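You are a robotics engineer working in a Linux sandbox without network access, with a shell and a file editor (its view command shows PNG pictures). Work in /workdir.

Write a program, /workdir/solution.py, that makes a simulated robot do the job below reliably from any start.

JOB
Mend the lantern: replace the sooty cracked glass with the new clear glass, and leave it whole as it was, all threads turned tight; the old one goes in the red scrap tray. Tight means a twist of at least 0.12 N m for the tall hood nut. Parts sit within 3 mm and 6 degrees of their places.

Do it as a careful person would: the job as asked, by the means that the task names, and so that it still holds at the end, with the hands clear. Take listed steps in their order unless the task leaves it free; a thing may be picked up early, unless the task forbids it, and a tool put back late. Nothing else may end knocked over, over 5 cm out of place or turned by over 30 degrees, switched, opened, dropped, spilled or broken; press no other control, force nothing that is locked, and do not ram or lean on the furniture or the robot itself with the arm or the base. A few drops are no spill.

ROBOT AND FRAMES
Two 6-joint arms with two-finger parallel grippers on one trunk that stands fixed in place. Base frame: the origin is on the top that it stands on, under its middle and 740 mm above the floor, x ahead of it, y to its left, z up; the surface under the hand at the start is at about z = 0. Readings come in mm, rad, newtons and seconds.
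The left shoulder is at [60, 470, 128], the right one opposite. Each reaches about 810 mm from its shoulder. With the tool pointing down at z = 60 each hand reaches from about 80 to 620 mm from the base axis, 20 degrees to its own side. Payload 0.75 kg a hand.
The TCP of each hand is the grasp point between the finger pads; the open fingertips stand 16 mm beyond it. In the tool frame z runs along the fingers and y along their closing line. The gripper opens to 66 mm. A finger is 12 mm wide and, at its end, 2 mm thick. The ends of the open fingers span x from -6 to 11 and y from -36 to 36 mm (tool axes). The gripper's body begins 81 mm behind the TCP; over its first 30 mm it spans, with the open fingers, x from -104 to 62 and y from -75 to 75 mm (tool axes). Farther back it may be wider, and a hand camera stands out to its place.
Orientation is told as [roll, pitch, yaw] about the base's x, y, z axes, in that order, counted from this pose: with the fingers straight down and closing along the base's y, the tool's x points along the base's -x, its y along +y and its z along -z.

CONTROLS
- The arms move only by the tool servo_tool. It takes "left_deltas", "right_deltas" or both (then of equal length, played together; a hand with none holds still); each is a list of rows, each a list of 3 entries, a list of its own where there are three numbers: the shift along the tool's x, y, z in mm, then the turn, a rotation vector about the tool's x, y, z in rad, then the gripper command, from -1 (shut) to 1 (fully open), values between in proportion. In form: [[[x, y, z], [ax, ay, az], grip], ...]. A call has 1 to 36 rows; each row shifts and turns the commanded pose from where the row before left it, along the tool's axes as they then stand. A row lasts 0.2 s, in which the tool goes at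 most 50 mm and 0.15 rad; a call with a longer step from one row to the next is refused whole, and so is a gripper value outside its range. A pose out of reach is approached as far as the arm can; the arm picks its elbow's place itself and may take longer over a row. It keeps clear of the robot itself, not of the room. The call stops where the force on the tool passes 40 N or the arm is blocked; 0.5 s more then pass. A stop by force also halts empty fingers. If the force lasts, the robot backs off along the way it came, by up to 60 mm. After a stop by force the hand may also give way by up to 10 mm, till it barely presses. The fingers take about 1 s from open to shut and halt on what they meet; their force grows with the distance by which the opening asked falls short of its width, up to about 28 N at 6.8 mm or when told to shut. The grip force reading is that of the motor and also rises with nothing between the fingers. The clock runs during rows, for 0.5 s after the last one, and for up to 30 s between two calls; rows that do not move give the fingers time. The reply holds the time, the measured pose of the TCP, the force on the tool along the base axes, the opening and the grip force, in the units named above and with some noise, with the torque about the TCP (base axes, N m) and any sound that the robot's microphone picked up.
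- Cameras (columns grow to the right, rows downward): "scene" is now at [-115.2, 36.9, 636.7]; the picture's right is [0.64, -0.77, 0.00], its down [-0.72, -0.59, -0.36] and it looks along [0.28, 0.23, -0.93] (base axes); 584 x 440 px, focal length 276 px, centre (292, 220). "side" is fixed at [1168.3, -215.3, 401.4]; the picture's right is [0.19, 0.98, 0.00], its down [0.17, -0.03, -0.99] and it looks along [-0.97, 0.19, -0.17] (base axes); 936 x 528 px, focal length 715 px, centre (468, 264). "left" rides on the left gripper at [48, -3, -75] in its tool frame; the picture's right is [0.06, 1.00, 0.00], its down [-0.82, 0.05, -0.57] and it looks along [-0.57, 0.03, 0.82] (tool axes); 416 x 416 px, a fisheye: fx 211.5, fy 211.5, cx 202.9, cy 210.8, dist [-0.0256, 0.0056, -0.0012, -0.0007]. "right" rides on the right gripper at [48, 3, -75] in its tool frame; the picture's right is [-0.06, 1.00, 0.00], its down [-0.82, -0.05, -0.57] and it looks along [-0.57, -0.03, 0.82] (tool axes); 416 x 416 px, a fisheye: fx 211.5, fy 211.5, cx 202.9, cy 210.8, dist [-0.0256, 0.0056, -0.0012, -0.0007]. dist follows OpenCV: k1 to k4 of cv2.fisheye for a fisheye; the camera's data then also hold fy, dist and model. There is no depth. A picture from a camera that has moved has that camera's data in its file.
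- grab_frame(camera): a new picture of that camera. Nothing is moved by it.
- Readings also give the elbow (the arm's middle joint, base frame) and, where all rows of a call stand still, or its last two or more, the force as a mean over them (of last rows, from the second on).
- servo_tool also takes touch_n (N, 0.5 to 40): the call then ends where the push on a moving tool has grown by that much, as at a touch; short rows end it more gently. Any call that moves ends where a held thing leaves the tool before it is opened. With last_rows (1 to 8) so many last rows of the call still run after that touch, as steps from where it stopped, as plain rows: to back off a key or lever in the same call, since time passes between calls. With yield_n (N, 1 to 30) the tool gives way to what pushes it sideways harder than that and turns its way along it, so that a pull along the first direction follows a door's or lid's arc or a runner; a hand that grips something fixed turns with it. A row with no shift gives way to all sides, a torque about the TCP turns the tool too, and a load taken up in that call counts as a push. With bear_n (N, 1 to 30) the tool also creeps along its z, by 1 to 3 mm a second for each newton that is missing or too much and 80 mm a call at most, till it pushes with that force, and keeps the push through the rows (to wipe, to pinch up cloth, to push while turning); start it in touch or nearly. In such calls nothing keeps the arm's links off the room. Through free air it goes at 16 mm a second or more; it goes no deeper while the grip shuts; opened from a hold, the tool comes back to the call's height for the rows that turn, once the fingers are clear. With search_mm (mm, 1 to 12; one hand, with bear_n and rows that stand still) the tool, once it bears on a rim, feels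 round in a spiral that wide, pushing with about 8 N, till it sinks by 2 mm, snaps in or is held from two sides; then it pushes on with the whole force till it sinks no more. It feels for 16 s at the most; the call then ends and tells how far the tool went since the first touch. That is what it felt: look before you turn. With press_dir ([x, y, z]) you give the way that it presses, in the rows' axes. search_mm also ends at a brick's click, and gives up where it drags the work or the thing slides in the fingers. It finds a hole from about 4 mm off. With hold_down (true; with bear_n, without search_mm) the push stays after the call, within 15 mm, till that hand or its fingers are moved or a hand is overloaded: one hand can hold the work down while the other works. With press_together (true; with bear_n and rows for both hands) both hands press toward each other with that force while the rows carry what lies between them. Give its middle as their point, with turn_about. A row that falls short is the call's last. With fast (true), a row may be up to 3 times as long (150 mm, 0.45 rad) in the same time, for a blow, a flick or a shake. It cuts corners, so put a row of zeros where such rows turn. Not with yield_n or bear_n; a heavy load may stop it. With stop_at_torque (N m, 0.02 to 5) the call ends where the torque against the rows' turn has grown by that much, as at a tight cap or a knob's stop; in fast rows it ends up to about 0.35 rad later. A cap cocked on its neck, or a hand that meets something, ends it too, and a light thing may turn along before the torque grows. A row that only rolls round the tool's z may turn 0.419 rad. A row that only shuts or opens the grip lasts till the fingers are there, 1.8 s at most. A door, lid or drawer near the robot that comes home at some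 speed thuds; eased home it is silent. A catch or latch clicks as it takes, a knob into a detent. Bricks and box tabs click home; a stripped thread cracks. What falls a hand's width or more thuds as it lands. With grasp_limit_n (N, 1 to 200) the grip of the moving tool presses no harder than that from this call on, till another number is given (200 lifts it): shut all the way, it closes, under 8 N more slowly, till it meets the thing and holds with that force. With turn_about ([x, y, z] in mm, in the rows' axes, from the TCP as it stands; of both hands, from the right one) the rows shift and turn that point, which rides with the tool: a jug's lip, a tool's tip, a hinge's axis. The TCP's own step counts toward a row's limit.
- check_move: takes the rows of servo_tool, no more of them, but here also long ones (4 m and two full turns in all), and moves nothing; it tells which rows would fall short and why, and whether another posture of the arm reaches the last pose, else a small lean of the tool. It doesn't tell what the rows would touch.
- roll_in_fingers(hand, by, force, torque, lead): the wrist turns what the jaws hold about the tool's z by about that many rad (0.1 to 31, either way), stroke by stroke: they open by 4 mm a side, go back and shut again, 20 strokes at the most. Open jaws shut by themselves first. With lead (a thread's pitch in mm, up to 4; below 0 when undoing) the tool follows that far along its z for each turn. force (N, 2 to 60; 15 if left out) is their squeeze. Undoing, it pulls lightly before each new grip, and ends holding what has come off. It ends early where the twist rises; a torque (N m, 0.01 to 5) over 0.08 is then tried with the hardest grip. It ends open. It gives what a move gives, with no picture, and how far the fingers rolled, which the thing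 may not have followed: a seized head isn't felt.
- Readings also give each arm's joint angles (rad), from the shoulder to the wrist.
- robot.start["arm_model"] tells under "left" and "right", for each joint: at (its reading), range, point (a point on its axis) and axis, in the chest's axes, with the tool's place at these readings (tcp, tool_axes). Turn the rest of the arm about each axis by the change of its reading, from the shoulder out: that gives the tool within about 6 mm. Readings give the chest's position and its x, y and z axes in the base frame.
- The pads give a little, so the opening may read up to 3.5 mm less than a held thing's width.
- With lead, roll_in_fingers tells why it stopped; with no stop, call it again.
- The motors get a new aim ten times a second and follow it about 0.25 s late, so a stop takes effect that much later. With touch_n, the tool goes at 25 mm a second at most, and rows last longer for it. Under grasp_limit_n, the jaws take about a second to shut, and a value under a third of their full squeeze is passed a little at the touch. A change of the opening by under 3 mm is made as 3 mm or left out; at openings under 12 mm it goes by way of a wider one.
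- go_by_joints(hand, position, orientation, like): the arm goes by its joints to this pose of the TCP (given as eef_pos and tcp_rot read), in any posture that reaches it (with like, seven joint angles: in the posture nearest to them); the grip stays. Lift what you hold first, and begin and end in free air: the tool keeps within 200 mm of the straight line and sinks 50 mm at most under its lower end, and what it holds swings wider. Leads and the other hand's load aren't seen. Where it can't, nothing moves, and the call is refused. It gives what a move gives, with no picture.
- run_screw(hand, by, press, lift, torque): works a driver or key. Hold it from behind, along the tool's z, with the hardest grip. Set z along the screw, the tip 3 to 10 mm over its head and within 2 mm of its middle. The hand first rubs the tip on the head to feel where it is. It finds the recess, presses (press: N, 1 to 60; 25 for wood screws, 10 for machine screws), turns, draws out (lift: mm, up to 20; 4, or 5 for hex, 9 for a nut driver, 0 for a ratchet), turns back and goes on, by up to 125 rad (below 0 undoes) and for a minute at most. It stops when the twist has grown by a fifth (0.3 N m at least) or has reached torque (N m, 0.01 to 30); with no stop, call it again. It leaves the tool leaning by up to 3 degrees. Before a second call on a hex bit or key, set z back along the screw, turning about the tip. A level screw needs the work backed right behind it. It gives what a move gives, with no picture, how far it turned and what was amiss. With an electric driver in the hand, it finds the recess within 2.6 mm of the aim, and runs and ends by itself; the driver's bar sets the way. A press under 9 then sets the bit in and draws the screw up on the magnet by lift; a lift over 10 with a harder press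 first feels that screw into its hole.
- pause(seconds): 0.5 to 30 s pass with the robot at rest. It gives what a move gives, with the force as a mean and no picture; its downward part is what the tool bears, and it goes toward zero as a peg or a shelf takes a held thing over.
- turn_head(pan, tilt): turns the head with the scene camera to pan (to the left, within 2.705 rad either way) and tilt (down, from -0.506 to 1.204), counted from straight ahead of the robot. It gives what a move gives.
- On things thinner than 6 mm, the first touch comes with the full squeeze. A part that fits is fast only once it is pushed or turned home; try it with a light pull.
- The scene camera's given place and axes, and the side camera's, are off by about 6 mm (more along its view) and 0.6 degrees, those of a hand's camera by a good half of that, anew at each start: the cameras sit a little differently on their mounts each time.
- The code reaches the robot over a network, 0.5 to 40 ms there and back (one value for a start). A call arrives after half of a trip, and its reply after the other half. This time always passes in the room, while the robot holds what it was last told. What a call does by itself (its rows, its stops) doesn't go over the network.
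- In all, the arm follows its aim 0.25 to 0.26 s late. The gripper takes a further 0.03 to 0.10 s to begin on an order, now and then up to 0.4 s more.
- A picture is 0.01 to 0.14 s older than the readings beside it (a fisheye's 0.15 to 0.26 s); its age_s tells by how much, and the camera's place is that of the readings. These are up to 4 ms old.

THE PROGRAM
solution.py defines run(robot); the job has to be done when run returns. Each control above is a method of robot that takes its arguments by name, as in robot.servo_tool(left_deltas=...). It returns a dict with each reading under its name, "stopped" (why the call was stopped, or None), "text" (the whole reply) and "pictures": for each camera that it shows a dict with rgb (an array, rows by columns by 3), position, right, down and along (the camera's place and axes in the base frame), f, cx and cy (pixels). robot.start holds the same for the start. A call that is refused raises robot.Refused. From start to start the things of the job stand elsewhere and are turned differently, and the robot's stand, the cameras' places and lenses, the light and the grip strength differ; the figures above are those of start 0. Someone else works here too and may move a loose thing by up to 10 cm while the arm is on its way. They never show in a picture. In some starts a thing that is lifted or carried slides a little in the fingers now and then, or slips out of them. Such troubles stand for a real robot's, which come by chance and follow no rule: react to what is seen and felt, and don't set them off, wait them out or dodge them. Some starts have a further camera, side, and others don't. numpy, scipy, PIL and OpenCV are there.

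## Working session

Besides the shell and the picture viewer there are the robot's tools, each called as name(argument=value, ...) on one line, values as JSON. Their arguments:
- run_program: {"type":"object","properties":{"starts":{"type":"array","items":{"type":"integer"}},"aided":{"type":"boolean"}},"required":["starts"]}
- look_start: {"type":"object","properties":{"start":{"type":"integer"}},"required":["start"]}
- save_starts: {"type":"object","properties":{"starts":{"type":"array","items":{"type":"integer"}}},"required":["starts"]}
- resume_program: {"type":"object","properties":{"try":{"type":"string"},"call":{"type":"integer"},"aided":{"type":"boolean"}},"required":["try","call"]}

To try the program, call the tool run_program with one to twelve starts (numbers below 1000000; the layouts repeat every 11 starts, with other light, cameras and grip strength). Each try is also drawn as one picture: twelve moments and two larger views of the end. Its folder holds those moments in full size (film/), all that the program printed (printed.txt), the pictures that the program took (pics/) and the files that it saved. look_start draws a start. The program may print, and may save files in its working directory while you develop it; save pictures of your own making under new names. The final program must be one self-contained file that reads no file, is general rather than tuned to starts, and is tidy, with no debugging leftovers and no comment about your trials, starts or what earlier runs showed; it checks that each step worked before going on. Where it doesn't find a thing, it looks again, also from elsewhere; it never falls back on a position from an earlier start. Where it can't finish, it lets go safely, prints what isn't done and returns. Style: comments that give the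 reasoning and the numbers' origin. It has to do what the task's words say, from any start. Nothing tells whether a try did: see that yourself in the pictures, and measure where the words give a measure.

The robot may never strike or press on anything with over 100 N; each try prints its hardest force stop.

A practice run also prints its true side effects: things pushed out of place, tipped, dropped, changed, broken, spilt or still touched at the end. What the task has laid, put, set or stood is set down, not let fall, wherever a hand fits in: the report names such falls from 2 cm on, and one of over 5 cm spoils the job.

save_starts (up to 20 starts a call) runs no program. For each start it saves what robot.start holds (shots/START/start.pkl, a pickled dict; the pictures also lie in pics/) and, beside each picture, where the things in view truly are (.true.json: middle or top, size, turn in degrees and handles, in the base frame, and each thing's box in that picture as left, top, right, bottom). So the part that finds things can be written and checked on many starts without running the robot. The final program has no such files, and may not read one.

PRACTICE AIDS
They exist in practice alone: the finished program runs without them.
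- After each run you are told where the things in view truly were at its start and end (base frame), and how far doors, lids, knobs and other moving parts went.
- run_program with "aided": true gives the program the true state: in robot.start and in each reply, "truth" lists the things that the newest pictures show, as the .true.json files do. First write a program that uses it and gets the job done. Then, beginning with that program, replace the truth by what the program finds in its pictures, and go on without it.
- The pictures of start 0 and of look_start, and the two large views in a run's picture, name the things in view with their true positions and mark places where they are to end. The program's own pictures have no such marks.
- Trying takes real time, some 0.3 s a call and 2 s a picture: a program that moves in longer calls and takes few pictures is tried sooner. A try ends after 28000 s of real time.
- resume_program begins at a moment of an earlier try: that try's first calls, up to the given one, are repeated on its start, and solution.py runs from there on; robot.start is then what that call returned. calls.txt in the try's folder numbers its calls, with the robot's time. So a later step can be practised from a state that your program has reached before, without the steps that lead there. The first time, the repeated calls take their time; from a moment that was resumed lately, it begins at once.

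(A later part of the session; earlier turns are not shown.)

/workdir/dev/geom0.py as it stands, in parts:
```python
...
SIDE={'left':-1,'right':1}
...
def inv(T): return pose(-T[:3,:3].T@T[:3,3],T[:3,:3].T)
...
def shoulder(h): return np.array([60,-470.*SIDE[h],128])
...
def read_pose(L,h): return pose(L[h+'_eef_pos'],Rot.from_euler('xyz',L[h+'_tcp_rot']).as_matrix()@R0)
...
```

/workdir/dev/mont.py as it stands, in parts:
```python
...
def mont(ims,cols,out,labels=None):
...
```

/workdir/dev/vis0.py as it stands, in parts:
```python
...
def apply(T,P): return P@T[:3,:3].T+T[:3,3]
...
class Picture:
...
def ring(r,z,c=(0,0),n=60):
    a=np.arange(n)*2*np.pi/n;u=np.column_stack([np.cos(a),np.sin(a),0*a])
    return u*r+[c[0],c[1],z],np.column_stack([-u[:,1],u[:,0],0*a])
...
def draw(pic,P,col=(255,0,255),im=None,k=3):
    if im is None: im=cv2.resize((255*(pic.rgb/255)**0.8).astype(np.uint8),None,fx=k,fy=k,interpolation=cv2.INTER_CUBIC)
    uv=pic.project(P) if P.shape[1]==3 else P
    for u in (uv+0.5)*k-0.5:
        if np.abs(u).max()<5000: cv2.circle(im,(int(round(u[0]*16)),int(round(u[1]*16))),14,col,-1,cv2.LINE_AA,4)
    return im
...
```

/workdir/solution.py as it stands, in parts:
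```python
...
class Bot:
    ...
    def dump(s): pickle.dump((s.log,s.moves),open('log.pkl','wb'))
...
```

View /workdir/dev/m.png

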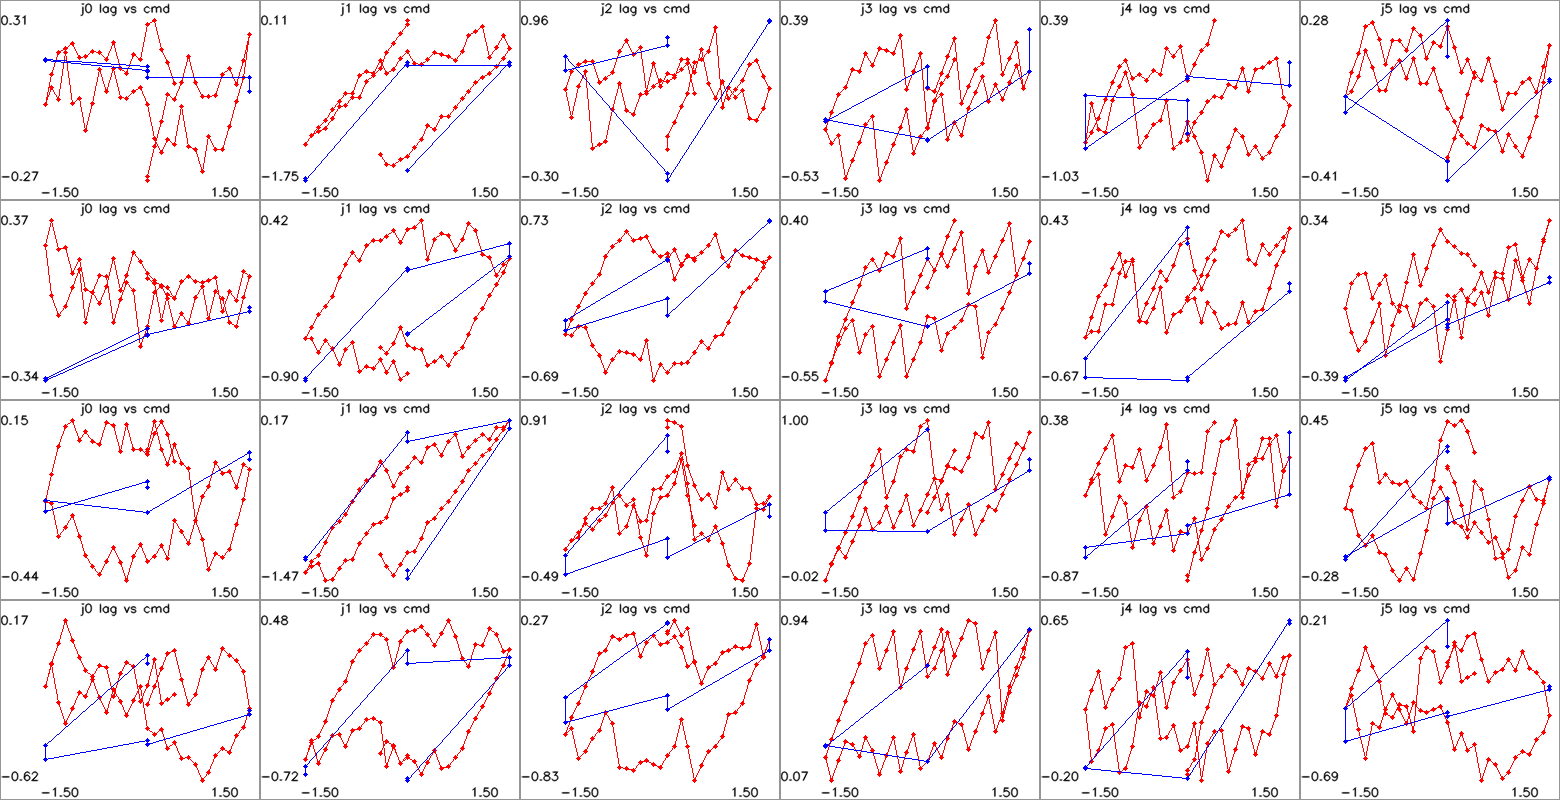

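```bash
cd /workdir; cat > dev/geo.py <<'E'
__name__='x';exec(open('dev/cal1.py').read())
def box(T,lo,hi):
    c=np.array([[x,y,z] for x in(lo[0],hi[0]) for y in(lo[1],hi[1]) for z in(lo[2],hi[2])],float)
    return apply(T,np.vstack([np.linspace(c[i],c[j],25) for i in range(8) for j in range(i) if bin(i^j).count('1')==1]))
ims=[]
for s,crop in ((5,(150,0,850,528)),(9,(100,0,800,528)),(6,(100,0,800,528)),(1,(100,0,800,528))):
    d=pickle.load(open(f'shots/{s}/start.pkl','rb'));pic=Picture(d['pictures']['side']);M=inv(pic.T)
    P=[np.linspace([0,0,90],[-160,0,560],40),ring(40,50)[0],ring(40,0)[0]]
    for h in SIDE:
        T=read_pose(d,h);P+=[box(T,(-104,-75,-111),(62,75,-81)),ring(100,0,shoulder(h)[:2])[0]]
    im=draw(pic,apply(M,np.vstack(P)),k=2)
    ims.append(cv2.resize(im[2*crop[1]:2*crop[3],2*crop[0]:2*crop[2]],None,fx=.66,fy=.66,interpolation=cv2.INTER_AREA))
mont(ims,2,'dev/m.png')
E
python3 dev/geo.py
```

```text
(no output)
```

View /workdir/dev/m.png

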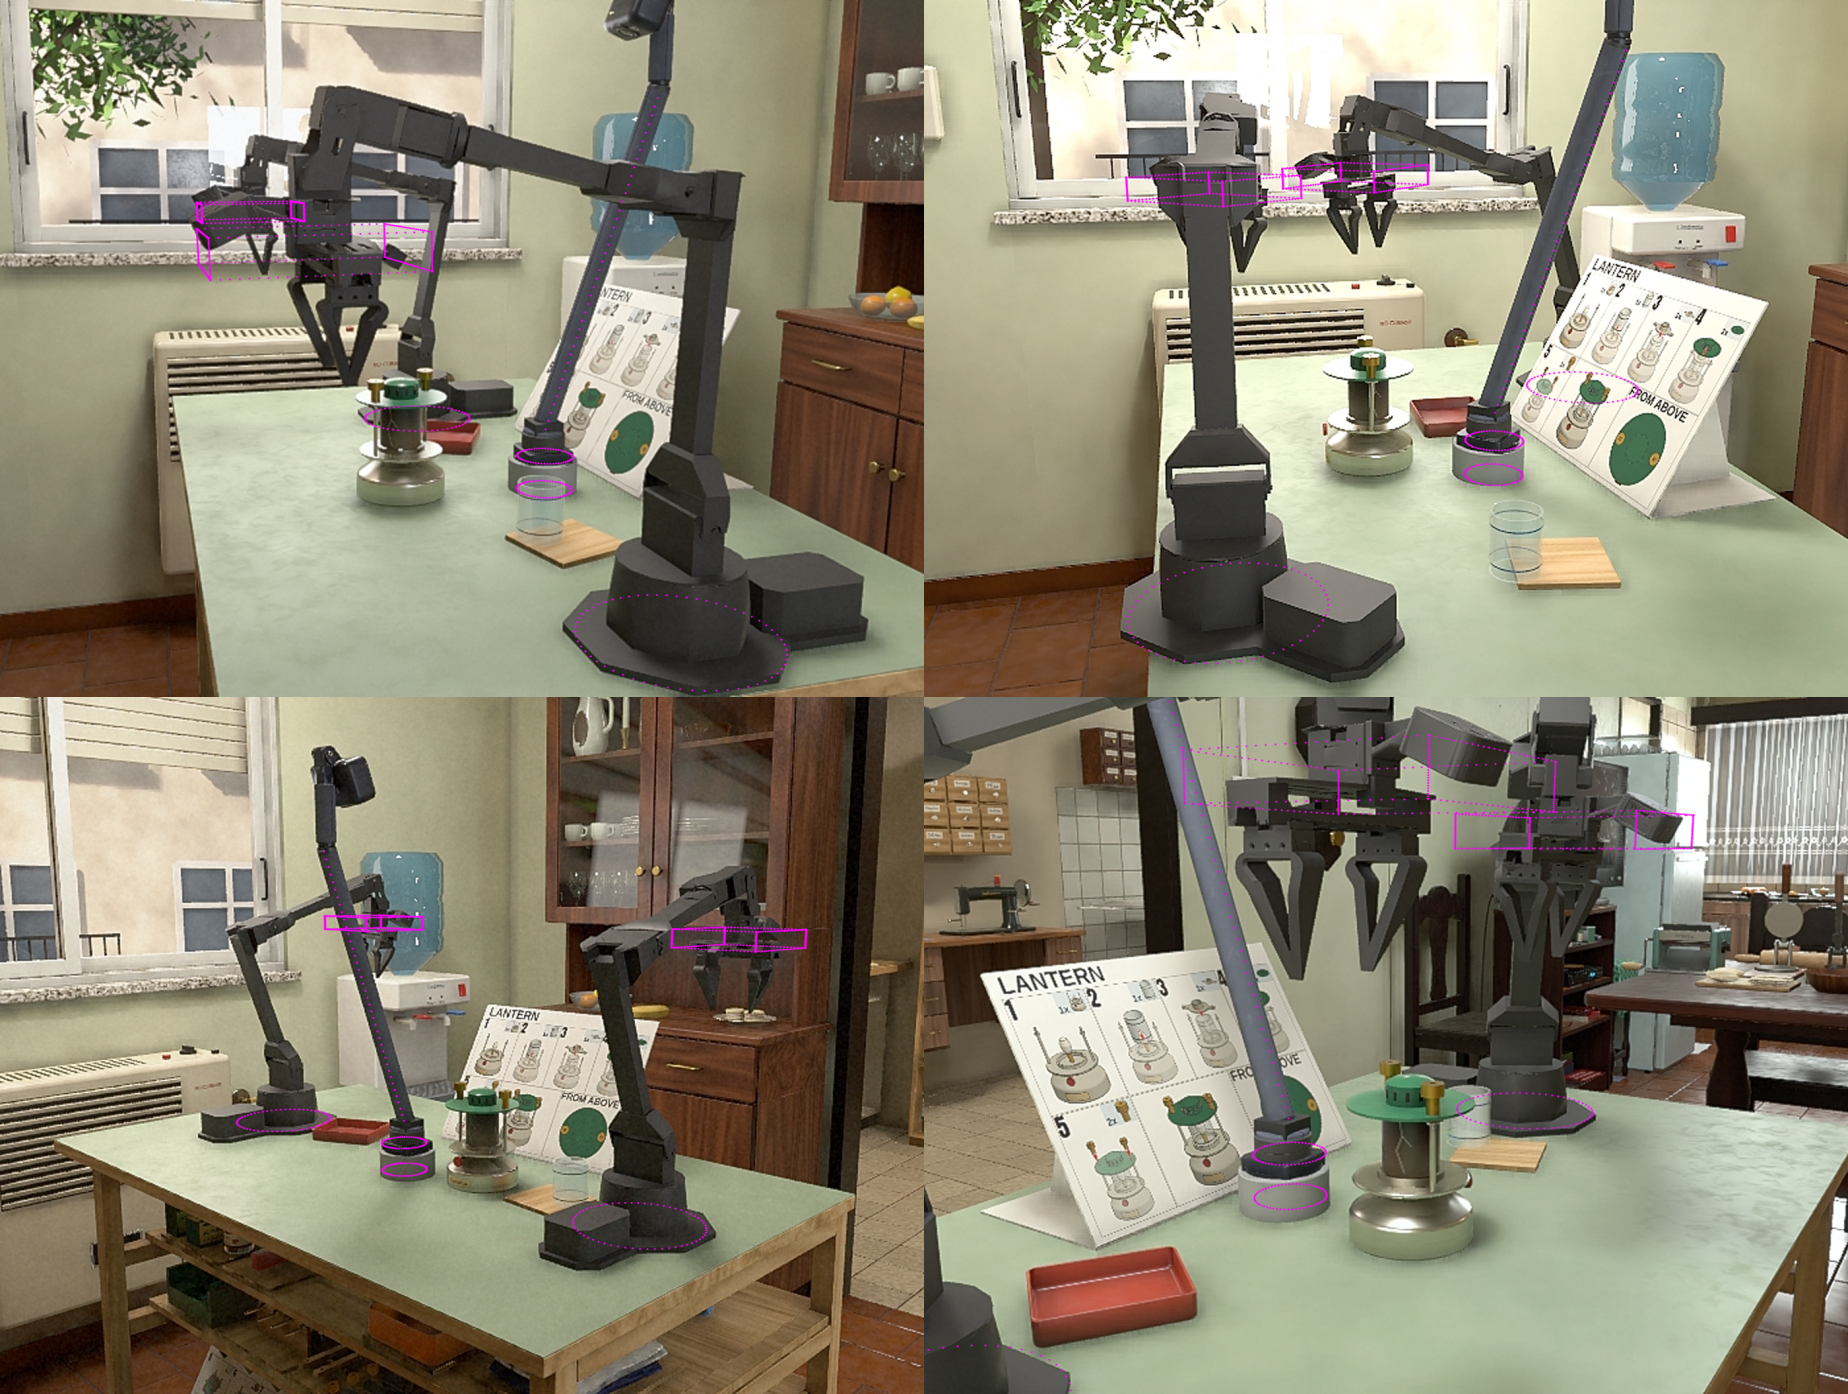

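```bash
mkdir -p /workdir/src; cd /workdir/src; cat > 10_geometry.py <<'E'
import itertools

import cv2
import numpy as np
from scipy.ndimage import gaussian_filter1d
from scipy.optimize import least_squares
from scipy.spatial.transform import Rotation

# ----------------------------------------------------------------------------------------------
# Geometry.  Lengths are in mm, angles in rad; a pose is a 4 x 4 matrix.
# ----------------------------------------------------------------------------------------------

UP = np.array([0.0, 0.0, 1.0])
FINGERS_DOWN = np.diag([-1.0, 1.0, -1.0])       # the tool's axes at roll = pitch = yaw = 0


class Trouble(Exception):
    """A step that could not be done; the text says which."""


def rot_x(a):
    c, s = np.cos(a), np.sin(a)
    return np.array([[1.0, 0, 0], [0, c, -s], [0, s, c]])


def rot_y(a):
    c, s = np.cos(a), np.sin(a)
    return np.array([[c, 0, s], [0, 1.0, 0], [-s, 0, c]])


def rot_z(a):
    c, s = np.cos(a), np.sin(a)
    return np.array([[c, -s, 0], [s, c, 0], [0, 0, 1.0]])


def rot_exp(vector):
    return cv2.Rodrigues(np.array(vector, float))[0]


def rot_log(R):
    return Rotation.from_matrix(R).as_rotvec()


def pose(p=(0, 0, 0), R=np.eye(3)):
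    T = np.eye(4)
    T[:3, :3], T[:3, 3] = R, p
    return T


def inv(T):
    return pose(-T[:3, :3].T @ T[:3, 3], T[:3, :3].T)


def apply(T, points):
    return np.asarray(points, float) @ T[:3, :3].T + T[:3, 3]


def nudge(v):
    """The pose made of a shift v[:3] and a rotation vector v[3:]."""
    return pose(v[:3], rot_exp(v[3:6]))


def twist(T):
    """The inverse of nudge."""
    return np.r_[T[:3, 3], rot_log(T[:3, :3])]


def moved(T, shift):
    """T shifted along the base axes."""
    return pose(T[:3, 3] + shift, T[:3, :3])


def upright(xy, z=0.0, yaw=0.0):
    return pose([xy[0], xy[1], z], rot_z(yaw))


def pointing_down(p, yaw, lean=0.0):
    """A tool pose; lean swings the fingertips forward, the way that the hand camera looks."""
    return pose(p, rot_z(yaw) @ rot_y(-lean) @ FINGERS_DOWN)


def yaw_of(T):
    return np.arctan2(T[1, 0], T[0, 0])


def tilt_of(T):
    return np.arccos(min(abs(T[2, 2]), 1.0))


def bearing(v):
    return np.arctan2(v[1], v[0])


def heading(a):
    return np.array([np.cos(a), np.sin(a)])


def wrap(a, period=2 * np.pi):
    return (a + period / 2) % period - period / 2


def norm(v):
    return np.linalg.norm(v, axis=-1)


def straight(A, B, step=25.0, turn=0.1):
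    """Poses from A (left out) to B on a straight line."""
    shift, spin = B[:3, 3] - A[:3, 3], rot_log(A[:3, :3].T @ B[:3, :3])
    n = int(max(1, np.ceil(norm(shift) / step), np.ceil(norm(spin) / turn)))
    return [pose(A[:3, 3] + shift * i / n, A[:3, :3] @ rot_exp(spin * i / n)) for i in range(1, n + 1)]


class Linkage:
    """One arm's six joints.  The lengths are those between the points of robot.start["arm_model"]."""
    UPPER = np.array([60.0, 0.0, 300.0])
    FOREARM, HAND = 300.0, 199.8
    # The joints' ranges less room for their reading errors; the elbow also stays bent a little,
    # since a stretched arm cannot correct its reach.
    LOW = np.array([-2.9, -1.7, 0.42, -1.2, 0.35, -2.92])
    HIGH = np.array([2.9, 1.17, 2.9, 1.2, 2.15, 2.92])

    def __init__(self, side):
        self.sign = 1 if side == "right" else -1        # the left arm counts its rolls the other way
        self.shoulder = np.array([60.0, -470.0 * self.sign, 128.0])

    def chain(self, q):
        """Elbow, wrist and tool pose at the joint angles q."""
        s = self.sign
        upper = rot_z(s * q[0]) @ rot_y(q[1])
        fore = upper @ rot_y(q[2])
        tool = fore @ rot_z(s * q[3]) @ rot_y(q[4]) @ rot_z(s * q[5])
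        elbow = self.shoulder + upper @ self.UPPER
        wrist = elbow + fore[:, 2] * self.FOREARM
        return elbow, wrist, pose(wrist + tool[:, 2] * self.HAND, tool)

    def forward(self, q):
        return self.chain(q)[2]

    def inverse(self, T):
        """The joint angles with the elbow up; beyond its reach the arm is stretched toward T."""
        w = T[:3, 3] - self.HAND * T[:3, 2] - self.shoulder
        a, b, crank = norm(self.UPPER), self.FOREARM, np.arctan2(self.UPPER[0], self.UPPER[2])
        bend = np.arccos(np.clip((w @ w - a * a - b * b) / (2 * a * b), -1, 1))
        lift = np.arctan2(norm(w[:2]), w[2]) - np.arctan2(b * np.sin(bend), a + b * np.cos(bend))
        M = (rot_z(bearing(w)) @ rot_y(lift + bend)).T @ T[:3, :3]
        s = self.sign
        return np.array([s * bearing(w), lift - crank, bend + crank, s * np.arctan2(M[1, 2], M[0, 2]),
                         np.arccos(np.clip(M[2, 2], -1, 1)), s * np.arctan2(M[2, 1], -M[2, 0])])

    def allows(self, q):
        return bool(np.all(q > self.LOW) and np.all(q < self.HIGH))


E
cat > 20_vision.py <<'E'
# ----------------------------------------------------------------------------------------------
# Pictures, and the fitting of known shapes to their edges.
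# ----------------------------------------------------------------------------------------------

class Picture:
    """A camera's picture with its lens model; self.pose is the camera's pose in the base frame."""

    def __init__(self, data):
        self.rgb = np.asarray(data["rgb"], np.float32)
        u, _, v = np.linalg.svd(np.column_stack([data["right"], data["down"], data["along"]]))
        self.pose = pose(data["position"], u @ v)
        self.f, self.dist = data["f"], data.get("dist")
        self.centre = np.array([data["cx"], data["cy"]]) - 0.5      # pixel middles at whole numbers
        rows, cols = self.rgb.shape[:2]
        self.clear = np.zeros((rows, cols), np.float32)             # 1 where the room is in view
        self.clear[3:-3, 3:-3] = 1
        if self.dist is not None:                                   # the fisheye's image circle
            self.clear[norm(np.dstack(np.meshgrid(np.arange(cols), np.arange(rows))) - self.centre) > 210] = 0

    def project(self, P):
        """Pixels of points given in the camera's frame."""
        if self.dist is None:
            return P[..., :2] / np.maximum(P[..., 2:], 1e-3) * self.f + self.centre
        r = np.maximum(norm(P[..., :2]), 1e-9)
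        angle = np.arctan2(r, P[..., 2])
        a2, k = np.minimum(angle * angle, 1.7), self.dist
        angle = angle * (1 + a2 * (k[0] + a2 * (k[1] + a2 * (k[2] + a2 * k[3]))))
        return P[..., :2] * (self.f * angle / r)[..., None] + self.centre

    def pixels(self, P):
        """Pixels of points given in the base frame."""
        return self.project(apply(inv(self.pose), P))

    def sample(self, uv, image=None, how=cv2.INTER_LINEAR):
        image = self.rgb if image is None else image
        flat = np.clip(uv, -50, 2000).astype(np.float32).reshape(-1, 2)
        spare = -len(flat) % 512                                    # remap wants a 2-D map of modest size
        grid = np.vstack([flat, np.zeros((spare, 2), np.float32)]).reshape(-1, 512, 2)
        out = cv2.remap(image, grid, None, how).reshape((-1,) + image.shape[2:])
        return out[:len(flat)].reshape(uv.shape[:-1] + image.shape[2:])

    def sees(self, uv):
        return self.sample(uv, self.clear) > 0.99

    def cover(self, P, margin=3):
        """Leave out the polygon P (camera frame) from all that is looked at."""
        outline = np.round(np.clip(self.project(P), -2000, 2000)).astype(np.int32)
        cv2.fillPoly(self.clear, [outline], 0)
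        cv2.polylines(self.clear, [outline], True, 0, 2 * margin)

    def plan_view(self, middle, z, half, step):
        """The level plane at height z seen from above: colours, whether in view, and the places."""
        g = np.arange(-half, half + step / 2, step)
        xy = np.dstack(np.meshgrid(middle[0] + g, middle[1] + g))
        uv = self.pixels(np.dstack([xy, np.full(xy.shape[:2], float(z))]))
        return self.sample(uv), self.sees(uv), xy

    def edges(self, P, tangent, reach, line=False):
        """Search across a curve (camera frame) for the nearest clear edge within reach pixels.

        Gives the edge's pixels, the normals, and the step in colour per pixel (0 for none found).
        With line, a thin line is sought in place of an edge.
        """
        uv = self.project(P)
        along = self.project(P + 0.1 * tangent) - uv
        along /= np.maximum(norm(along), 1e-9)[:, None]
        normal = along[:, ::-1] * [1, -1]
        s = np.arange(-reach - 3, reach + 3.01, 0.5)
        across = uv[:, None] + s[:, None] * normal[:, None]
        profile = sum(self.sample(across + k * along[:, None], how=cv2.INTER_CUBIC) for k in (-0.8, 0, 0.8)) / 3
        g = 2 * norm(gaussian_filter1d(profile, 1.2, axis=1, order=1))
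        if np.any(line):
            g = np.where(np.reshape(line, (-1, 1)), 8 * norm(gaussian_filter1d(profile, 1.8, axis=1, order=2)), g)
        inner = g[:, 1:-1]
        peak = (inner >= g[:, :-2]) & (inner > g[:, 2:]) & (np.abs(s[1:-1]) <= reach)
        score = peak * np.sqrt(inner) * np.exp(-0.5 * (s[1:-1] / (0.7 * reach)) ** 2)
        i, row = score.argmax(1) + 1, np.arange(len(P))
        before, top, after = g[row, i - 1], g[row, i], g[row, i + 1]
        found = (score.max(1) > 0) & (top > 4)                      # the grain stays under 4 levels a pixel
        offset = found * (s[i] + 0.25 * (before - after) / np.minimum(before - 2 * top + after, -1e-6))
        return uv + offset[:, None] * normal, normal, found * top


class Shape:
    """The edges of a thing in its own frame, and the upright cylinders that can hide them."""

    def __init__(self, *parts):
        self.curves, self.walls, self.solids = [], [], []
        for part in parts:
            self.curves += part.curves
            self.walls += part.walls
            self.solids += part.solids

    def ring(self, r, z, at=(0, 0), arc=(0, 2 * np.pi), line=False):
        n = int(np.clip(r * 3, 14, 150) * (arc[1] - arc[0]) / (2 * np.pi)) + 1
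        a = arc[0] + (np.arange(n) + 0.5) * (arc[1] - arc[0]) / n
        P = np.column_stack([at[0] + r * np.cos(a), at[1] + r * np.sin(a), np.full(n, float(z))])
        self.curves.append((P, np.column_stack([-np.sin(a), np.cos(a), 0 * a]), np.full(n, line)))
        return self

    def edge(self, a, b, n):
        self.curves.append((np.linspace(a, b, n), np.tile(np.subtract(b, a) / norm(np.subtract(b, a)), (n, 1)),
                            np.full(n, False)))
        return self

    def wall(self, r, low, high, at=(0, 0)):
        """A cylinder's side, whose outline depends on where it is seen from."""
        self.walls.append((at[0], at[1], r, low, high))
        return self

    def solid(self, r, low, high, at=(0, 0)):
        self.solids.append((at[0], at[1], r, low, high))
        return self

    def hides(self, P, eye):
        sight = eye - P
        rise = np.where(np.abs(sight[:, 2]) < 1e-9, 1e-9, sight[:, 2])
        hidden = np.zeros(len(P), bool)
        for x, y, r, low, high in self.solids:
            a, b = (low + 0.15 - P[:, 2]) / rise, (high - 0.15 - P[:, 2]) / rise
            first, last = np.maximum(np.minimum(a, b), 0), np.minimum(np.maximum(a, b), 1)
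            off = P[:, :2] - [x, y]
            t = np.clip(-(off * sight[:, :2]).sum(1) / np.maximum(norm(sight[:, :2]) ** 2, 1e-9), first, last)
            hidden |= (last > first) & (norm(off + t[:, None] * sight[:, :2]) < r - 0.15)
        return hidden

    def outline(self, eye):
        """The edge points in sight from eye, their tangents, and which of them are thin lines."""
        curves = list(self.curves)
        for x, y, r, low, high in self.walls:
            to_eye = eye[:2] - [x, y]
            if norm(to_eye) > 1.3 * r:
                for side in (-1, 1):
                    px, py = [x, y] + r * heading(bearing(to_eye) + side * np.arccos(r / norm(to_eye)))
                    curves += Shape().edge((px, py, low + 1), (px, py, high - 1), int((high - low) / 2.5) + 2).curves
        P, tangent, line = (np.concatenate(c) for c in zip(*curves))
        keep = ~self.hides(P, eye)
        return P[keep], tangent[keep], line[keep]


class Fit:
    """A shape's pose in the camera's frame, found by pulling its outline onto the picture's edges.

    spread tells how far the first guess may be off: shift along and turn about the shape's own axes.
    Afterwards support is the share of the visible outline that lies on an edge, seen the number of
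    points in sight, and info the inverse covariance that the picture alone gives to the pose.
    """
    EDGE_NOISE = 0.25       # px, scatter of single edge points about a true outline

    def __init__(self, picture, shape, guess, spread, reaches=(5, 3, 2, 1.5), cover=()):
        self.pose, prior = guess, np.diag(1 / np.square(spread))
        self.info, self.support, self.seen = np.zeros((6, 6)), 0.0, 0
        for reach in reaches:
            P, tangent, line = shape.outline(inv(self.pose)[:3, 3])
            keep = picture.sees(picture.project(apply(self.pose, P))) if len(P) else np.zeros(0, bool)
            for other, where in cover:      # other shapes in the way, with their poses in the camera's frame
                keep &= ~other.hides(apply(inv(where) @ self.pose, P), inv(where)[:3, 3])
            P, tangent, line = P[keep], tangent[keep], line[keep]
            self.seen = len(P)
            if self.seen < 6:
                self.support = 0.0
                return
            uv, normal, step = picture.edges(apply(self.pose, P), tangent @ self.pose[:3, :3].T, reach, line)

            def misses(T):
                return ((picture.project(apply(T, P)) - uv) * normal).sum(1)

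            noise = max(self.EDGE_NOISE, reach / 6)
            for scale in noise * np.array([4, 2, 1.4, 1, 1]):       # from lenient to strict with outliers
                miss = misses(self.pose)
                J = np.column_stack([(misses(self.pose @ nudge(d)) - miss) / 1e-4 for d in np.eye(6) * 1e-4])
                weight = np.minimum(step / 16, 1) ** 2 / (1 + (miss / scale) ** 2) / noise ** 2
                self.info = J.T @ (J * weight[:, None])
                pull = J.T @ (weight * miss) + prior @ twist(inv(guess) @ self.pose)
                self.pose = self.pose @ nudge(-np.linalg.solve(self.info + prior, pull))
            self.support = np.mean((step > 0) & (np.abs(misses(self.pose)) < 0.6))


def greenness(rgb):
    """About 0.4 on the hood's enamel, under 0.15 on the table."""
    return (rgb[..., 1] - rgb[..., 0]) / (rgb[..., 1] + rgb[..., 0] + 12)


def brassiness(rgb):
    """Over 0.35 on brass, about 0.1 on the table."""
    return (np.minimum(rgb[..., 0], 1.3 * rgb[..., 1]) - rgb[..., 2]) / (rgb[..., 0] + rgb[..., 2] + 20)


def best_match(score, kernel, xy):
    """Where a kernel matches a plan view best: the mean score under it, and the place."""
    match = cv2.matchTemplate(score.astype(np.float32), kernel.astype(np.float32), cv2.TM_CCORR)
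    i, j = np.unravel_index(match.argmax(), match.shape)
    return match[i, j] / np.abs(kernel).sum(), xy[i + kernel.shape[0] // 2, j + kernel.shape[1] // 2]


def radii(half, step):
    g = np.arange(-half, half + step / 2, step)
    return np.hypot(*np.meshgrid(g, g))


E
cat > 30_parts.py <<'E'
# ----------------------------------------------------------------------------------------------
# The parts.
# ----------------------------------------------------------------------------------------------
ROD_X = 52.0
HOOD_Z, HOOD_R = 141.4, 64.0
NUT_Z, NUT_HEIGHT, NUT_R = 142.0, 30.0, 11.0
LANTERN_Z = 145.0

def nut_shape(x=0.0, z=0.0):
    at = (x, 0)
    return (Shape().ring(NUT_R, z + NUT_HEIGHT, at).ring(2.4, z + NUT_HEIGHT, at)
            .solid(NUT_R, z + 18, z + NUT_HEIGHT, at).solid(6.5, z, z + 18, at))

def whole_lantern(nuts=(-1, 1)):
    z = -LANTERN_Z
    return Shape(Shape().ring(HOOD_R, HOOD_Z + z).solid(25, 141 + z, 160 + z), *[nut_shape(s * ROD_X, NUT_Z + z) for s in nuts])

def find_hood(picture, middle, half, heights):
    r = radii(78, 2.0)
    kernel = 1.0 * ((r > 48) & (r < HOOD_R)) + 0.3 * (r <= 48) - 1.0 * ((r >= HOOD_R) & (r < 78))
    found = []
    for z in heights:
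        rgb, seen, xy = picture.plan_view(middle, z, half + 80, 2.0)
        score, place = best_match(seen * np.clip((greenness(rgb) - 0.17) / 0.07, -1, 1), kernel, xy)
        found.append((score, np.r_[place, z]))
    return max(found, key=lambda f: f[0])

def find_nut_line(picture, centre):
    angles = np.radians(np.arange(0, 180, 2.0))
    disc = np.array([(x, y, 0) for x in range(-8, 9, 2) for y in range(-8, 9, 2) if np.hypot(x, y) < 9])
    score = 0
    for side in (-1, 1):
        tops = centre + np.column_stack([side * ROD_X * heading(angles).T, np.full(len(angles), 31.0)])
        score = score + np.clip(brassiness(picture.sample(picture.pixels(tops[:, None] + disc))) - 0.2, 0, 0.2).mean(1)
    return angles[score.argmax()]

def finger_edges(width):
    shape = Shape()
    for s in (-1, 1):
        for a, b, n in FINGER_EDGES:
            shape.edge(*[(x, s * (y + width / 2), z) for x, y, z in (a, b)], n)
    return shape

FINGER_EDGES = (((6.32, 0.0, 15.46), (1.16, 0.0, 15.3), 6), ((8.99, 3.2, 12.34), (16.43, 19.63, -24.95), 24),
                ((-2.34, 0.24, 12.18), (-21.8, 5.69, -40.51), 30))
FINGER_OUTLINE = np.array([(-1.2, 0, 15.4), (8.4, 0, 15.6), (8.4, 1.9, 15.4), (18, 23, -33), (22, 60, -33), (22, 110, -70),
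                           (-20, 60, -75), (-26, 4, -75), (-26, 6.8, -52)])

E
cat > 40_arm.py <<'E'
# ----------------------------------------------------------------------------------------------
# The arms.
# ----------------------------------------------------------------------------------------------

def camera_mount(side):
    """The hand camera's nominal pose in the tool frame, from the robot's data."""
    s = 1 if side == "right" else -1
    u, _, v = np.linalg.svd([[-0.06 * s, -0.8167, -0.574], [0.9982, -0.049 * s, -0.0346 * s], [0, -0.575, 0.818]])
    return pose([48.0, 2.8 * s, -74.3], u @ v)


class Calibration:
    """What the pictures have taught about an arm: where its tool and camera truly are.

    The joints' readings are off by amounts that stay the same through a start, shoulder and elbow
    sag with the reach, and the camera sits off its mount.  These 14 numbers are fitted, along with
    the places of the things seen, to all sightings of upright things and of the hand's own fingers.
    """
    SPREAD = np.r_[0.025, 0.015, 0.025, 0.05, 0.025, 0.05,      # joint offsets
                   3.0, 3.0, 7.0, 0.005, 0.005, 0.005,          # camera, as the robot's data put it
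                   0.005, 0.01]                                 # sag at full reach
    # What the readings cannot repeat: an encoder step is 0.0015 rad, and the gears have play.
    SLACK = np.diag(np.square([0.35, 0.35, 0.35, 0.003, 0.003, 0.003]))
    FINGER_SLACK = np.diag(np.square([0.15, 0.15, 0.15, 0.002, 0.002, 0.002]))

    def __init__(self, links, side):
        self.links, self.nominal = links, camera_mount(side)
        self.values = np.zeros(14)
        self.sightings, self.fingers, self.marks = [], [], {}

    def error(self, q, v=None):
        """True joint angles less the readings."""
        v = self.values if v is None else v
        upper, fore = np.sin(q[1] + 0.2), np.sin(q[1] + q[2])
        return v[:6] + np.r_[0, v[12] * (upper + fore) / 2, v[13] * fore, 0, 0, 0]

    def mount(self, v=None):
        return self.nominal @ nudge((self.values if v is None else v)[6:12])

    def true_pose(self, q, v=None):
        return self.links.forward(q + self.error(q, v))

    def readings_for(self, T):
        q = self.links.inverse(T)
        return q - self.error(q - self.error(q))

    def add_mark(self, name, T, spread):
        """A thing that stands still at about T; spread is for x, y, z and its turn about z."""
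        self.marks[name] = [T, np.array(spread, float), np.zeros(4)]
        self.sightings = [s for s in self.sightings if s[0] != name]

    def mark(self, name, v=None):
        T, _, found = self.marks[name]
        v = found if v is None else v
        return T @ pose(v[:3], rot_z(v[3]))

    @staticmethod
    def weights(fit, slack):
        return np.linalg.cholesky(np.linalg.inv(np.linalg.inv(fit.info + 1e-6 * np.eye(6)) + slack)).T

    def saw(self, name, q, fit):
        self.sightings.append((name, q, inv(fit.pose), self.weights(fit, self.SLACK)))
        self.solve()

    def saw_fingers(self, fit):
        self.fingers.append((inv(fit.pose), self.weights(fit, self.FINGER_SLACK)))
        self.solve()

    def solve(self):
        names = list(self.marks)
        spread = np.concatenate([self.SPREAD] + [self.marks[n][1] for n in names])

        def misses(x):
            mount = self.mount(x)
            places = {n: self.mark(n, x[14 + 4 * i:18 + 4 * i]) for i, n in enumerate(names)}
            return np.concatenate(
                [x / spread] + [W @ twist(seen @ inv(mount)) for seen, W in self.fingers]
                + [W @ twist(seen @ inv(self.true_pose(q, x) @ mount) @ places[n]) for n, q, seen, W in self.sightings])

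        start = np.concatenate([self.values] + [self.marks[n][2] for n in names])
        x = least_squares(misses, start, x_scale=spread, loss="soft_l1", f_scale=2.0, max_nfev=15).x
        self.values = x[:14]
        for i, n in enumerate(names):
            self.marks[n][2] = x[14 + 4 * i:18 + 4 * i]


class Arm:
    """An arm that is moved by true poses: calibration and the joints' friction are allowed for."""
    # Half the band in which a joint's friction lets its command move without it, from small steps to and fro.
    PLAY = np.radians([0.1, 0.42, 0.3, 0.16, 0.2, 0.1])

    def __init__(self, robot, side):
        self.robot, self.side = robot, side
        self.links = Linkage(side)
        self.cal = Calibration(self.links, side)
        self.grip, self.squeeze = 1.0, 200
        self.take(robot.start)
        self.forget_command()

    # -- state

    def take(self, reply):
        s = self.side
        read = pose(reply[s + "_eef_pos"], Rotation.from_euler("xyz", reply[s + "_tcp_rot"]).as_matrix() @ FINGERS_DOWN)
        self.q = self.links.inverse(read)
        self.width = reply[s + "_gripper_width"]
        self.force = np.array(reply.get(s + "_mean force", reply[s + "_wrist_force"]))
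        self.reply = reply

    def forget_command(self):
        """After a stop the robot takes the measured pose for the commanded one."""
        self.command, self.lean = self.q.copy(), np.zeros(6)

    @property
    def tool(self):
        return self.cal.true_pose(self.q)

    def azimuth(self, p):
        return bearing(p[:2] - self.links.shoulder[:2])

    def distance(self, p):
        return norm(p[:2] - self.links.shoulder[:2])

    def reaches(self, T):
        return self.links.allows(self.cal.readings_for(T))

    # -- moving

    def send(self, commands, **options):
        """Run through a list of commanded joint angles, one a row.  Gives why it stopped, or None."""
        rows, last = [], self.links.forward(self.command)
        for q in commands:
            for T in straight(last, self.links.forward(q), 45.0, 0.14):
                step = twist(inv(last) @ T)
                rows.append([step[:3].tolist(), step[3:].tolist(), self.grip])
                last = T
        before, lag = self.q, self.command - self.q
        for i in range(0, len(rows), 36):
            self.take(self.robot.servo_tool(**{self.side + "_deltas": rows[i:i + 36]}, **options))
            if self.reply["stopped"]:
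                self.forget_command()
                return self.reply["stopped"]
        self.command = commands[-1]
        crept = np.clip(self.lean + (self.command - self.q - lag) / self.PLAY, -1, 1)
        self.lean = np.where(np.abs(self.q - before) > np.radians(0.1), np.sign(self.q - before), crept)
        return None

    def follow(self, joints, rest=1, **options):
        """Go through the given readings, with each joint's command led by its friction's band."""
        commands, last, lean = [], self.q, self.lean
        bias = self.command - self.q - self.lean * self.PLAY
        for q in joints:
            turning = np.abs(q - last) > np.radians(0.04)
            lean = np.where(turning, np.sign(q - last), lean)
            last = np.where(turning, q, last)
            commands.append(q + bias + lean * self.PLAY)
        return self.send(commands + commands[-1:] * rest, **options)

    def go(self, T, step=20.0, **options):
        """A straight move to the true pose T."""
        return self.follow([self.cal.readings_for(P) for P in straight(self.tool, T, step)], **options)

    def settle(self, T, within=0.5, point=(0, 0, 0), tries=10):
        """Small steps till a point of the tool is where the pose T has it.  Gives the miss sideways."""
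        for attempt in range(tries + 1):
            now = self.tool
            miss = apply(T, point) - apply(now, point)
            askew = norm(rot_log(now[:3, :3].T @ T[:3, :3])) > 0.012
            if attempt == tries or (norm(miss[:2]) < within and abs(miss[2]) < 2 * within and not askew):
                break
            # The wrist jumps by a third of a degree when it moves at all, so it is left alone if it can be.
            R = T[:3, :3] if askew else now[:3, :3]
            aim = self.cal.readings_for(pose(apply(T, point) - R @ point, R))
            if self.follow([self.q + 0.85 * (aim - self.q)], rest=0):
                break
        return norm(miss[:2])

    def set_opening(self, width, squeeze=None):
        self.grip = float(np.clip(width / 33.0 - 1, -1, 1))
        options = {} if squeeze is None else {"grasp_limit_n": squeeze}
        self.send([self.command], **options)

    def pause(self, seconds=0.5):
        self.take(self.robot.pause(seconds=seconds))

    # -- looking

    def look(self, mask_fingers=True):
        """A picture of the hand camera, with its calibrated pose."""
        picture = Picture(self.robot.grab_frame(camera=self.side)["pictures"][self.side])
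        picture.pose = self.tool @ self.cal.mount()
        if mask_fingers:
            for s in (-1, 1):
                corners = (FINGER_OUTLINE + [0, self.width / 2, 0]) * [1, s, 1]
                outline = np.vstack([np.linspace(a, b, 6) for a, b in zip(corners, np.roll(corners, -1, 0))])
                picture.cover(apply(inv(self.cal.mount()), outline))
            picture.clear[345:] = 0                                 # the gripper's body
        return picture

    def look_at_fingers(self):
        """The empty fingers' edges tell where the camera sits on the hand."""
        picture, shape = self.look(mask_fingers=False), finger_edges(self.width)
        spread = [4, 4, 4, 0.005, 0.005, 0.005]
        shifts = (-8, 0, 8) if not self.cal.fingers else (0,)
        fit = max((Fit(picture, shape, inv(self.cal.mount() @ pose([0, 0, z])), spread, (9, 6, 4, 2.5, 1.5))
                   for z in shifts), key=lambda f: f.support)
        if fit.support > 0.7:
            self.cal.saw_fingers(fit)
        return fit.support > 0.7


E
cat > ../dev/harness.py <<'E'
# development only: logs what the program sees and does
import pickle, time
LOG=open('log.txt','w',buffering=1)
NOW={'t':0,'call':0,'pic':0,'truth':None}
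def note(*a):
    with np.printoptions(precision=2,suppress=True,linewidth=200):
        print('[%d %.0fs p%d]'%(NOW['call'],NOW['t'],NOW['pic']),*[('%.2f'%x if isinstance(x,float) else x) for x in a],file=LOG)
PICS=[]
class Spy:
    def __init__(s,r): s._r=r; s.start=r.start; s.Refused=r.Refused
    def __getattr__(s,n):
        f=getattr(s._r,n)
        def g(**k):
            L=f(**k)
            if 'time_s' in L: NOW['t']=L['time_s']; NOW['call']+=1
            if L.get('truth'): NOW['truth']=L['truth']
            if L.get('stopped'): note('STOP',n,{a:b for a,b in k.items() if 'deltas' not in a},L['stopped'])
            extra=[l for l in L['text'].split('\n') if not l.startswith(('time_s','left_','right_','chest','head pan','taken','left joints','right joints','stopped'))]
            if extra and n!='check_move': note('TEXT',n,extra)
            return L
        return g
def truth(name): return [(t.get('centre'),t['yaw'],t.get('tilt'),t.get('foot_top_z')) for t in (NOW['truth'] or []) if name in t['name']]
_look=Arm.look
def look(self,*a,**k):
    p=_look(self,*a,**k); NOW['pic']+=1
    pickle.dump(dict(n=NOW['pic'],side=self.side,rgb=p.rgb.astype(np.uint8),clear=np.packbits(p.clear>0.5),pose=p.pose,mount=self.cal.mount(),q=self.q,width=self.width,truth=NOW['truth'],
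        marks={n:self.cal.mark(n) for n in self.cal.marks},t=NOW['t']),open('pic%03d.pkl'%NOW['pic'],'wb'))
    return p
Arm.look=look
def status(a,tag=''):
    T=a.tool; s=a.side
    note(tag,'p',T[:3,3],'tilt',np.degrees(T[:2,2]),'roll %.2f'%a.q[5],'F',a.force,'T',np.array(a.reply[s+'_ft_torque']),'w',a.width,a.reply[s+'_gripper_force'])
E
cat > ../dev/build.sh <<'E'
#!/bin/bash
# usage: build.sh [experiment.py]
cd /workdir; cat src/*.py > solution.py
if [ -n "$1" ]; then cat dev/harness.py "$1" >> solution.py; fi
python3 -m py_compile solution.py
E
chmod +x ../dev/build.sh
cat > ../dev/e1.py <<'E'
def hop(a,T):
    qa,qb=a.q,a.cal.readings_for(T);n=int(np.abs(qb-qa).max()/0.07)+1
    return a.follow([qa+(qb-qa)*i/n for i in range(1,n+1)])
def sight(a,shape,search):
    pic=a.look();L=a.cal.mark('lantern')
    if search:
        sc,p=find_hood(pic,L[:2,3],60,np.arange(115,170,6.));yaw=find_nut_line(pic,p);yaw=yaw_of(L)+wrap(yaw-yaw_of(L),np.pi)
        G=upright(p,p[2]+LANTERN_Z-HOOD_Z,yaw)
    else: G=L
    f=Fit(pic,shape,inv(pic.pose)@G,[5,5,5,.06,.06,.06],(10,7,5,3,2,1.5))
    note('sight',f.support,f.seen,twist(inv(L)@pic.pose@f.pose)*[1,1,1,57,57,57])
    if f.support>0.6: a.cal.saw('lantern',a.q,f)
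    return f
def calibrate(a,c,yaw):
    a.cal.add_mark('lantern',upright(c,LANTERN_Z,yaw),[6,6,.2,.05])
    az=a.azimuth(c);u=heading(az)
    hop(a,pointing_down([*(c-150*u),280],az))
    for w in (66,30,66): a.set_opening(w);note('fingers',a.look_at_fingers(),a.cal.values[6:9])
    for i,(r,z,dy,lean) in enumerate([(-30,260,0,0),(-120,230,0,0.3),(0,220,0,0),(0,220,1.3,0),(0,220,-1.3,0),(-60,260,0.6,0)]):
        hop(a,pointing_down([*(c+r*u),z],az+dy,lean));sight(a,whole_lantern(),i<2)
    note('cal',np.degrees(a.cal.values[:6]),a.cal.values[6:9])
def run(robot):
    robot=Spy(robot);NOW['truth']=robot.start['truth']
    hd=truth('green hood')[0];c=np.array(hd[0][:2]);a=Arm(robot,'left' if c[1]>0 else 'right')
    calibrate(a,c,np.radians(hd[1]))
    pickle.dump(a.cal.__dict__|{'links':None},open('cal.pkl','wb'))
    L=a.cal.mark('lantern');p=apply(L,[ROD_X,0,0]);az=a.azimuth(p)
    a.set_opening(34)
    T=pointing_down([p[0],p[1],200],az);a.go(T);note('settle',a.settle(T));sight(a,whole_lantern(),0)
    T=pointing_down([p[0],p[1],172],az);a.go(T,8);note('settle',a.settle(T));sight(a,whole_lantern(),0);status(a)
    robot.grab_frame(camera='side')
    a.set_opening(0,15);status(a,'grip');a.look()
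    for i in range(6):
        L=robot.roll_in_fingers(hand=a.side,by=-6.28,force=15,lead=-1.0);a.take(L);status(a,'rolled');a.look();note(truth('nut'),truth('tank'))
        if a.width<23: break
    robot.grab_frame(camera='side')
E
../dev/build.sh dev/e1.py
```

```text
(no output)
```

run_program(starts=[3], aided=true)

```text
start 3: the program ran to its end; ended at 248 s after 42 calls; force stops 0; side effects: none; picture: runs/005_start3/film.png
truly, at the start (base frame, mm): lantern tank middle [68.0, 150.0, 75.0], turned 117.0 degrees; new clear glass middle [-241.0, 177.0, 43.0], turned 59.0 degrees; green hood middle [66.0, 149.0, 154.0], turned 117.0 degrees; tall hood nut middle [90.0, 103.0, 157.0], turned 117.0 degrees; tall hood nut middle [42.0, 195.0, 157.0], turned 117.0 degrees; sooty cracked glass middle [66.0, 149.0, 101.0], turned 117.0 degrees; scrap top [239.0, -240.0, 4.0], turned 116.0 degrees; red scrap tray middle [239.0, -240.0, 13.0], turned 116.0 degrees
truly, at the end (base frame, mm): lantern tank middle [65.0, 148.0, 75.0], turned 117.0 degrees; new clear glass middle [-241.0, 177.0, 43.0], turned 59.0 degrees; green hood middle [64.0, 147.0, 154.0], turned 117.0 degrees; tall hood nut middle [88.0, 101.0, 157.0], turned 117.0 degrees; tall hood nut middle [40.0, 193.0, 161.0], turned -153.0 degrees; sooty cracked glass middle [64.0, 147.0, 101.0], turned 117.0 degrees; scrap top [239.0, -240.0, 4.0], turned 116.0 degrees; spare glass board middle [-220.0, 176.0, 4.0], turned 135.0 degrees; red scrap tray middle [239.0, -240.0, 13.0], turned 116.0 degrees; lantern leaflet middle [-187.0, -132.0, 133.0], turned 142.0 degrees
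```

```bash
cd /workdir; cut -c1-330 runs/005*/log.txt
```

```text
[2 4s p1] fingers True [0.74 0.88 7.64]
[3 6s p2] fingers True [0.65 0.92 7.36]
[4 7s p3] fingers True [0.63 0.86 7.51]
[5 9s p4] sight 0.97 238 [12.69 -5.84  0.14  1.36 -2.61  3.71]
[6 11s p5] sight 0.88 243 [ 0.65 -3.24 -0.24  0.45 -0.34  0.11]
[7 14s p6] sight 0.91 214 [-1.48  0.21  0.46  0.12 -0.3  -0.07]
[8 19s p7] sight 0.97 214 [ 0.28 -0.03  0.2  -0.19 -0.23  0.05]
[10 28s p8] sight 0.97 202 [-0.28 -0.25  0.11  0.38  0.25 -0.07]
[11 34s p9] sight 0.95 221 [ 0.29  0.35 -0.57 -0.2   0.18 -0.09]
[11 34s p9] cal [ 1.33  0.13 -0.04 -2.46 -2.12 -3.13] [0.75 0.91 7.55]
[14 39s p9] settle 0.46
[14 39s p10] sight 0.92 153 [ 0.64  1.12 -0.16  0.25  0.01 -0.06]
[15 40s p10] settle 0.37
[15 40s p11] sight 0.85 142 [-0.04 -0.24  0.17 -0.04  0.14 -0.15]
[15 40s p11]  p [ 47.82 198.43 171.78] tilt [0.19 0.27] roll 0.05 F [ 0.5 -0.7  4.2] T [ 0.24  0.09 -0.01] w 33.90 0.00
[16 42s p11] grip p [ 47.21 198.92 170.48] tilt [0.23 0.37] roll 0.05 F [-0.12 -1.26  3.95] T [ 0.09 -0.04  0.  ] w 20.30 13.00
[17 80s p12] TEXT roll_in_fingers ['fingers rolled: -6.283', 'strokes: 4']
[17 80s p12] rolled p [ 47.33 197.07 170.06] tilt [0.68 0.87] roll 0.53 F [ 0.05 -1.17  1.3 ] T [ 0.25 -0.05 -0.04] w 32.00 0.10
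[17 80s p13] [([90.0, 103.0, 157.0], 117.0, 0, [142.0, 172.0]), ([42.0, 195.0, 158.0], 106.0, 0, [143.0, 173.0])] [([67.0, 150.0, 75.0], 117.0, 0, [0.0, 149.0])]
[18 113s p13] STOP roll_in_fingers {'hand': 'left', 'by': -6.28, 'force': 15, 'lead': -1.0} the force on the tool changed by as much as was asked; the commanded pose is now the measured one
[18 113s p13] TEXT roll_in_fingers ['fingers rolled: -2.094', 'strokes: 2']
[18 113s p13] rolled p [ 45.79 196.03 177.69] tilt [0.76 0.7 ] roll -0.53 F [ 1.   5.9 -2.6] T [-0.23 -0.04  0.02] w 65.90 0.00
[18 113s p14] [([90.0, 100.0, 157.0], 118.0, 0, [142.0, 172.0]), ([40.0, 192.0, 158.0], -149.0, 0, [143.0, 173.0])] [([66.0, 147.0, 75.0], 118.0, 0, [0.0, 149.0])]
[19 151s p14] TEXT roll_in_fingers ['fingers rolled: -6.283', 'strokes: 4']
[19 151s p14] rolled p [ 44.19 195.75 178.68] tilt [0.49 1.22] roll 2.58 F [ 0.15  1.08 -0.3 ] T [0.12 0.08 0.02] w 31.80 0.10
[19 151s p15] [([89.0, 101.0, 157.0], 118.0, 0, [142.0, 172.0]), ([40.0, 193.0, 159.0], -152.0, 0, [144.0, 174.0])] [([66.0, 148.0, 75.0], 118.0, 0, [0.0, 149.0])]
[20 183s p15] TEXT roll_in_fingers ['fingers rolled: -6.283', 'strokes: 3']
[20 183s p15] rolled p [ 44.54 196.   179.32] tilt [0.13 1.28] roll 2.56 F [ 0.02 -1.14  0.15] T [-0.17 -0.12  0.02] w 31.70 0.20
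[20 183s p16] [([89.0, 101.0, 157.0], 118.0, 0, [142.0, 172.0]), ([40.0, 193.0, 160.0], -151.0, 0, [145.0, 175.0])] [([66.0, 148.0, 75.0], 118.0, 0, [0.0, 149.0])]
[21 215s p16] TEXT roll_in_fingers ['fingers rolled: -6.283', 'strokes: 3']
[21 215s p16] rolled p [ 46.2  196.69 180.42] tilt [0.25 1.47] roll 2.53 F [ 0.32  0.34 -0.14] T [ 0.06  0.09 -0.03] w 31.80 0.10
[21 215s p17] [([89.0, 101.0, 157.0], 118.0, 0, [142.0, 172.0]), ([40.0, 193.0, 160.0], -152.0, 0, [145.0, 175.0])] [([66.0, 147.0, 75.0], 118.0, 0, [0.0, 149.0])]
[22 248s p17] TEXT roll_in_fingers ['fingers rolled: -6.283', 'strokes: 3']
[22 248s p17] rolled p [ 45.6  196.6  180.98] tilt [0.17 1.69] roll 2.51 F [-0.02 -2.25  0.29] T [ 0.05  0.07 -0.02] w 31.80 0.00
[22 248s p18] [([88.0, 101.0, 157.0], 117.0, 0, [142.0, 172.0]), ([40.0, 193.0, 161.0], -153.0, 0, [146.0, 176.0])] [([65.0, 148.0, 75.0], 117.0, 0, [0.0, 149.0])]
```

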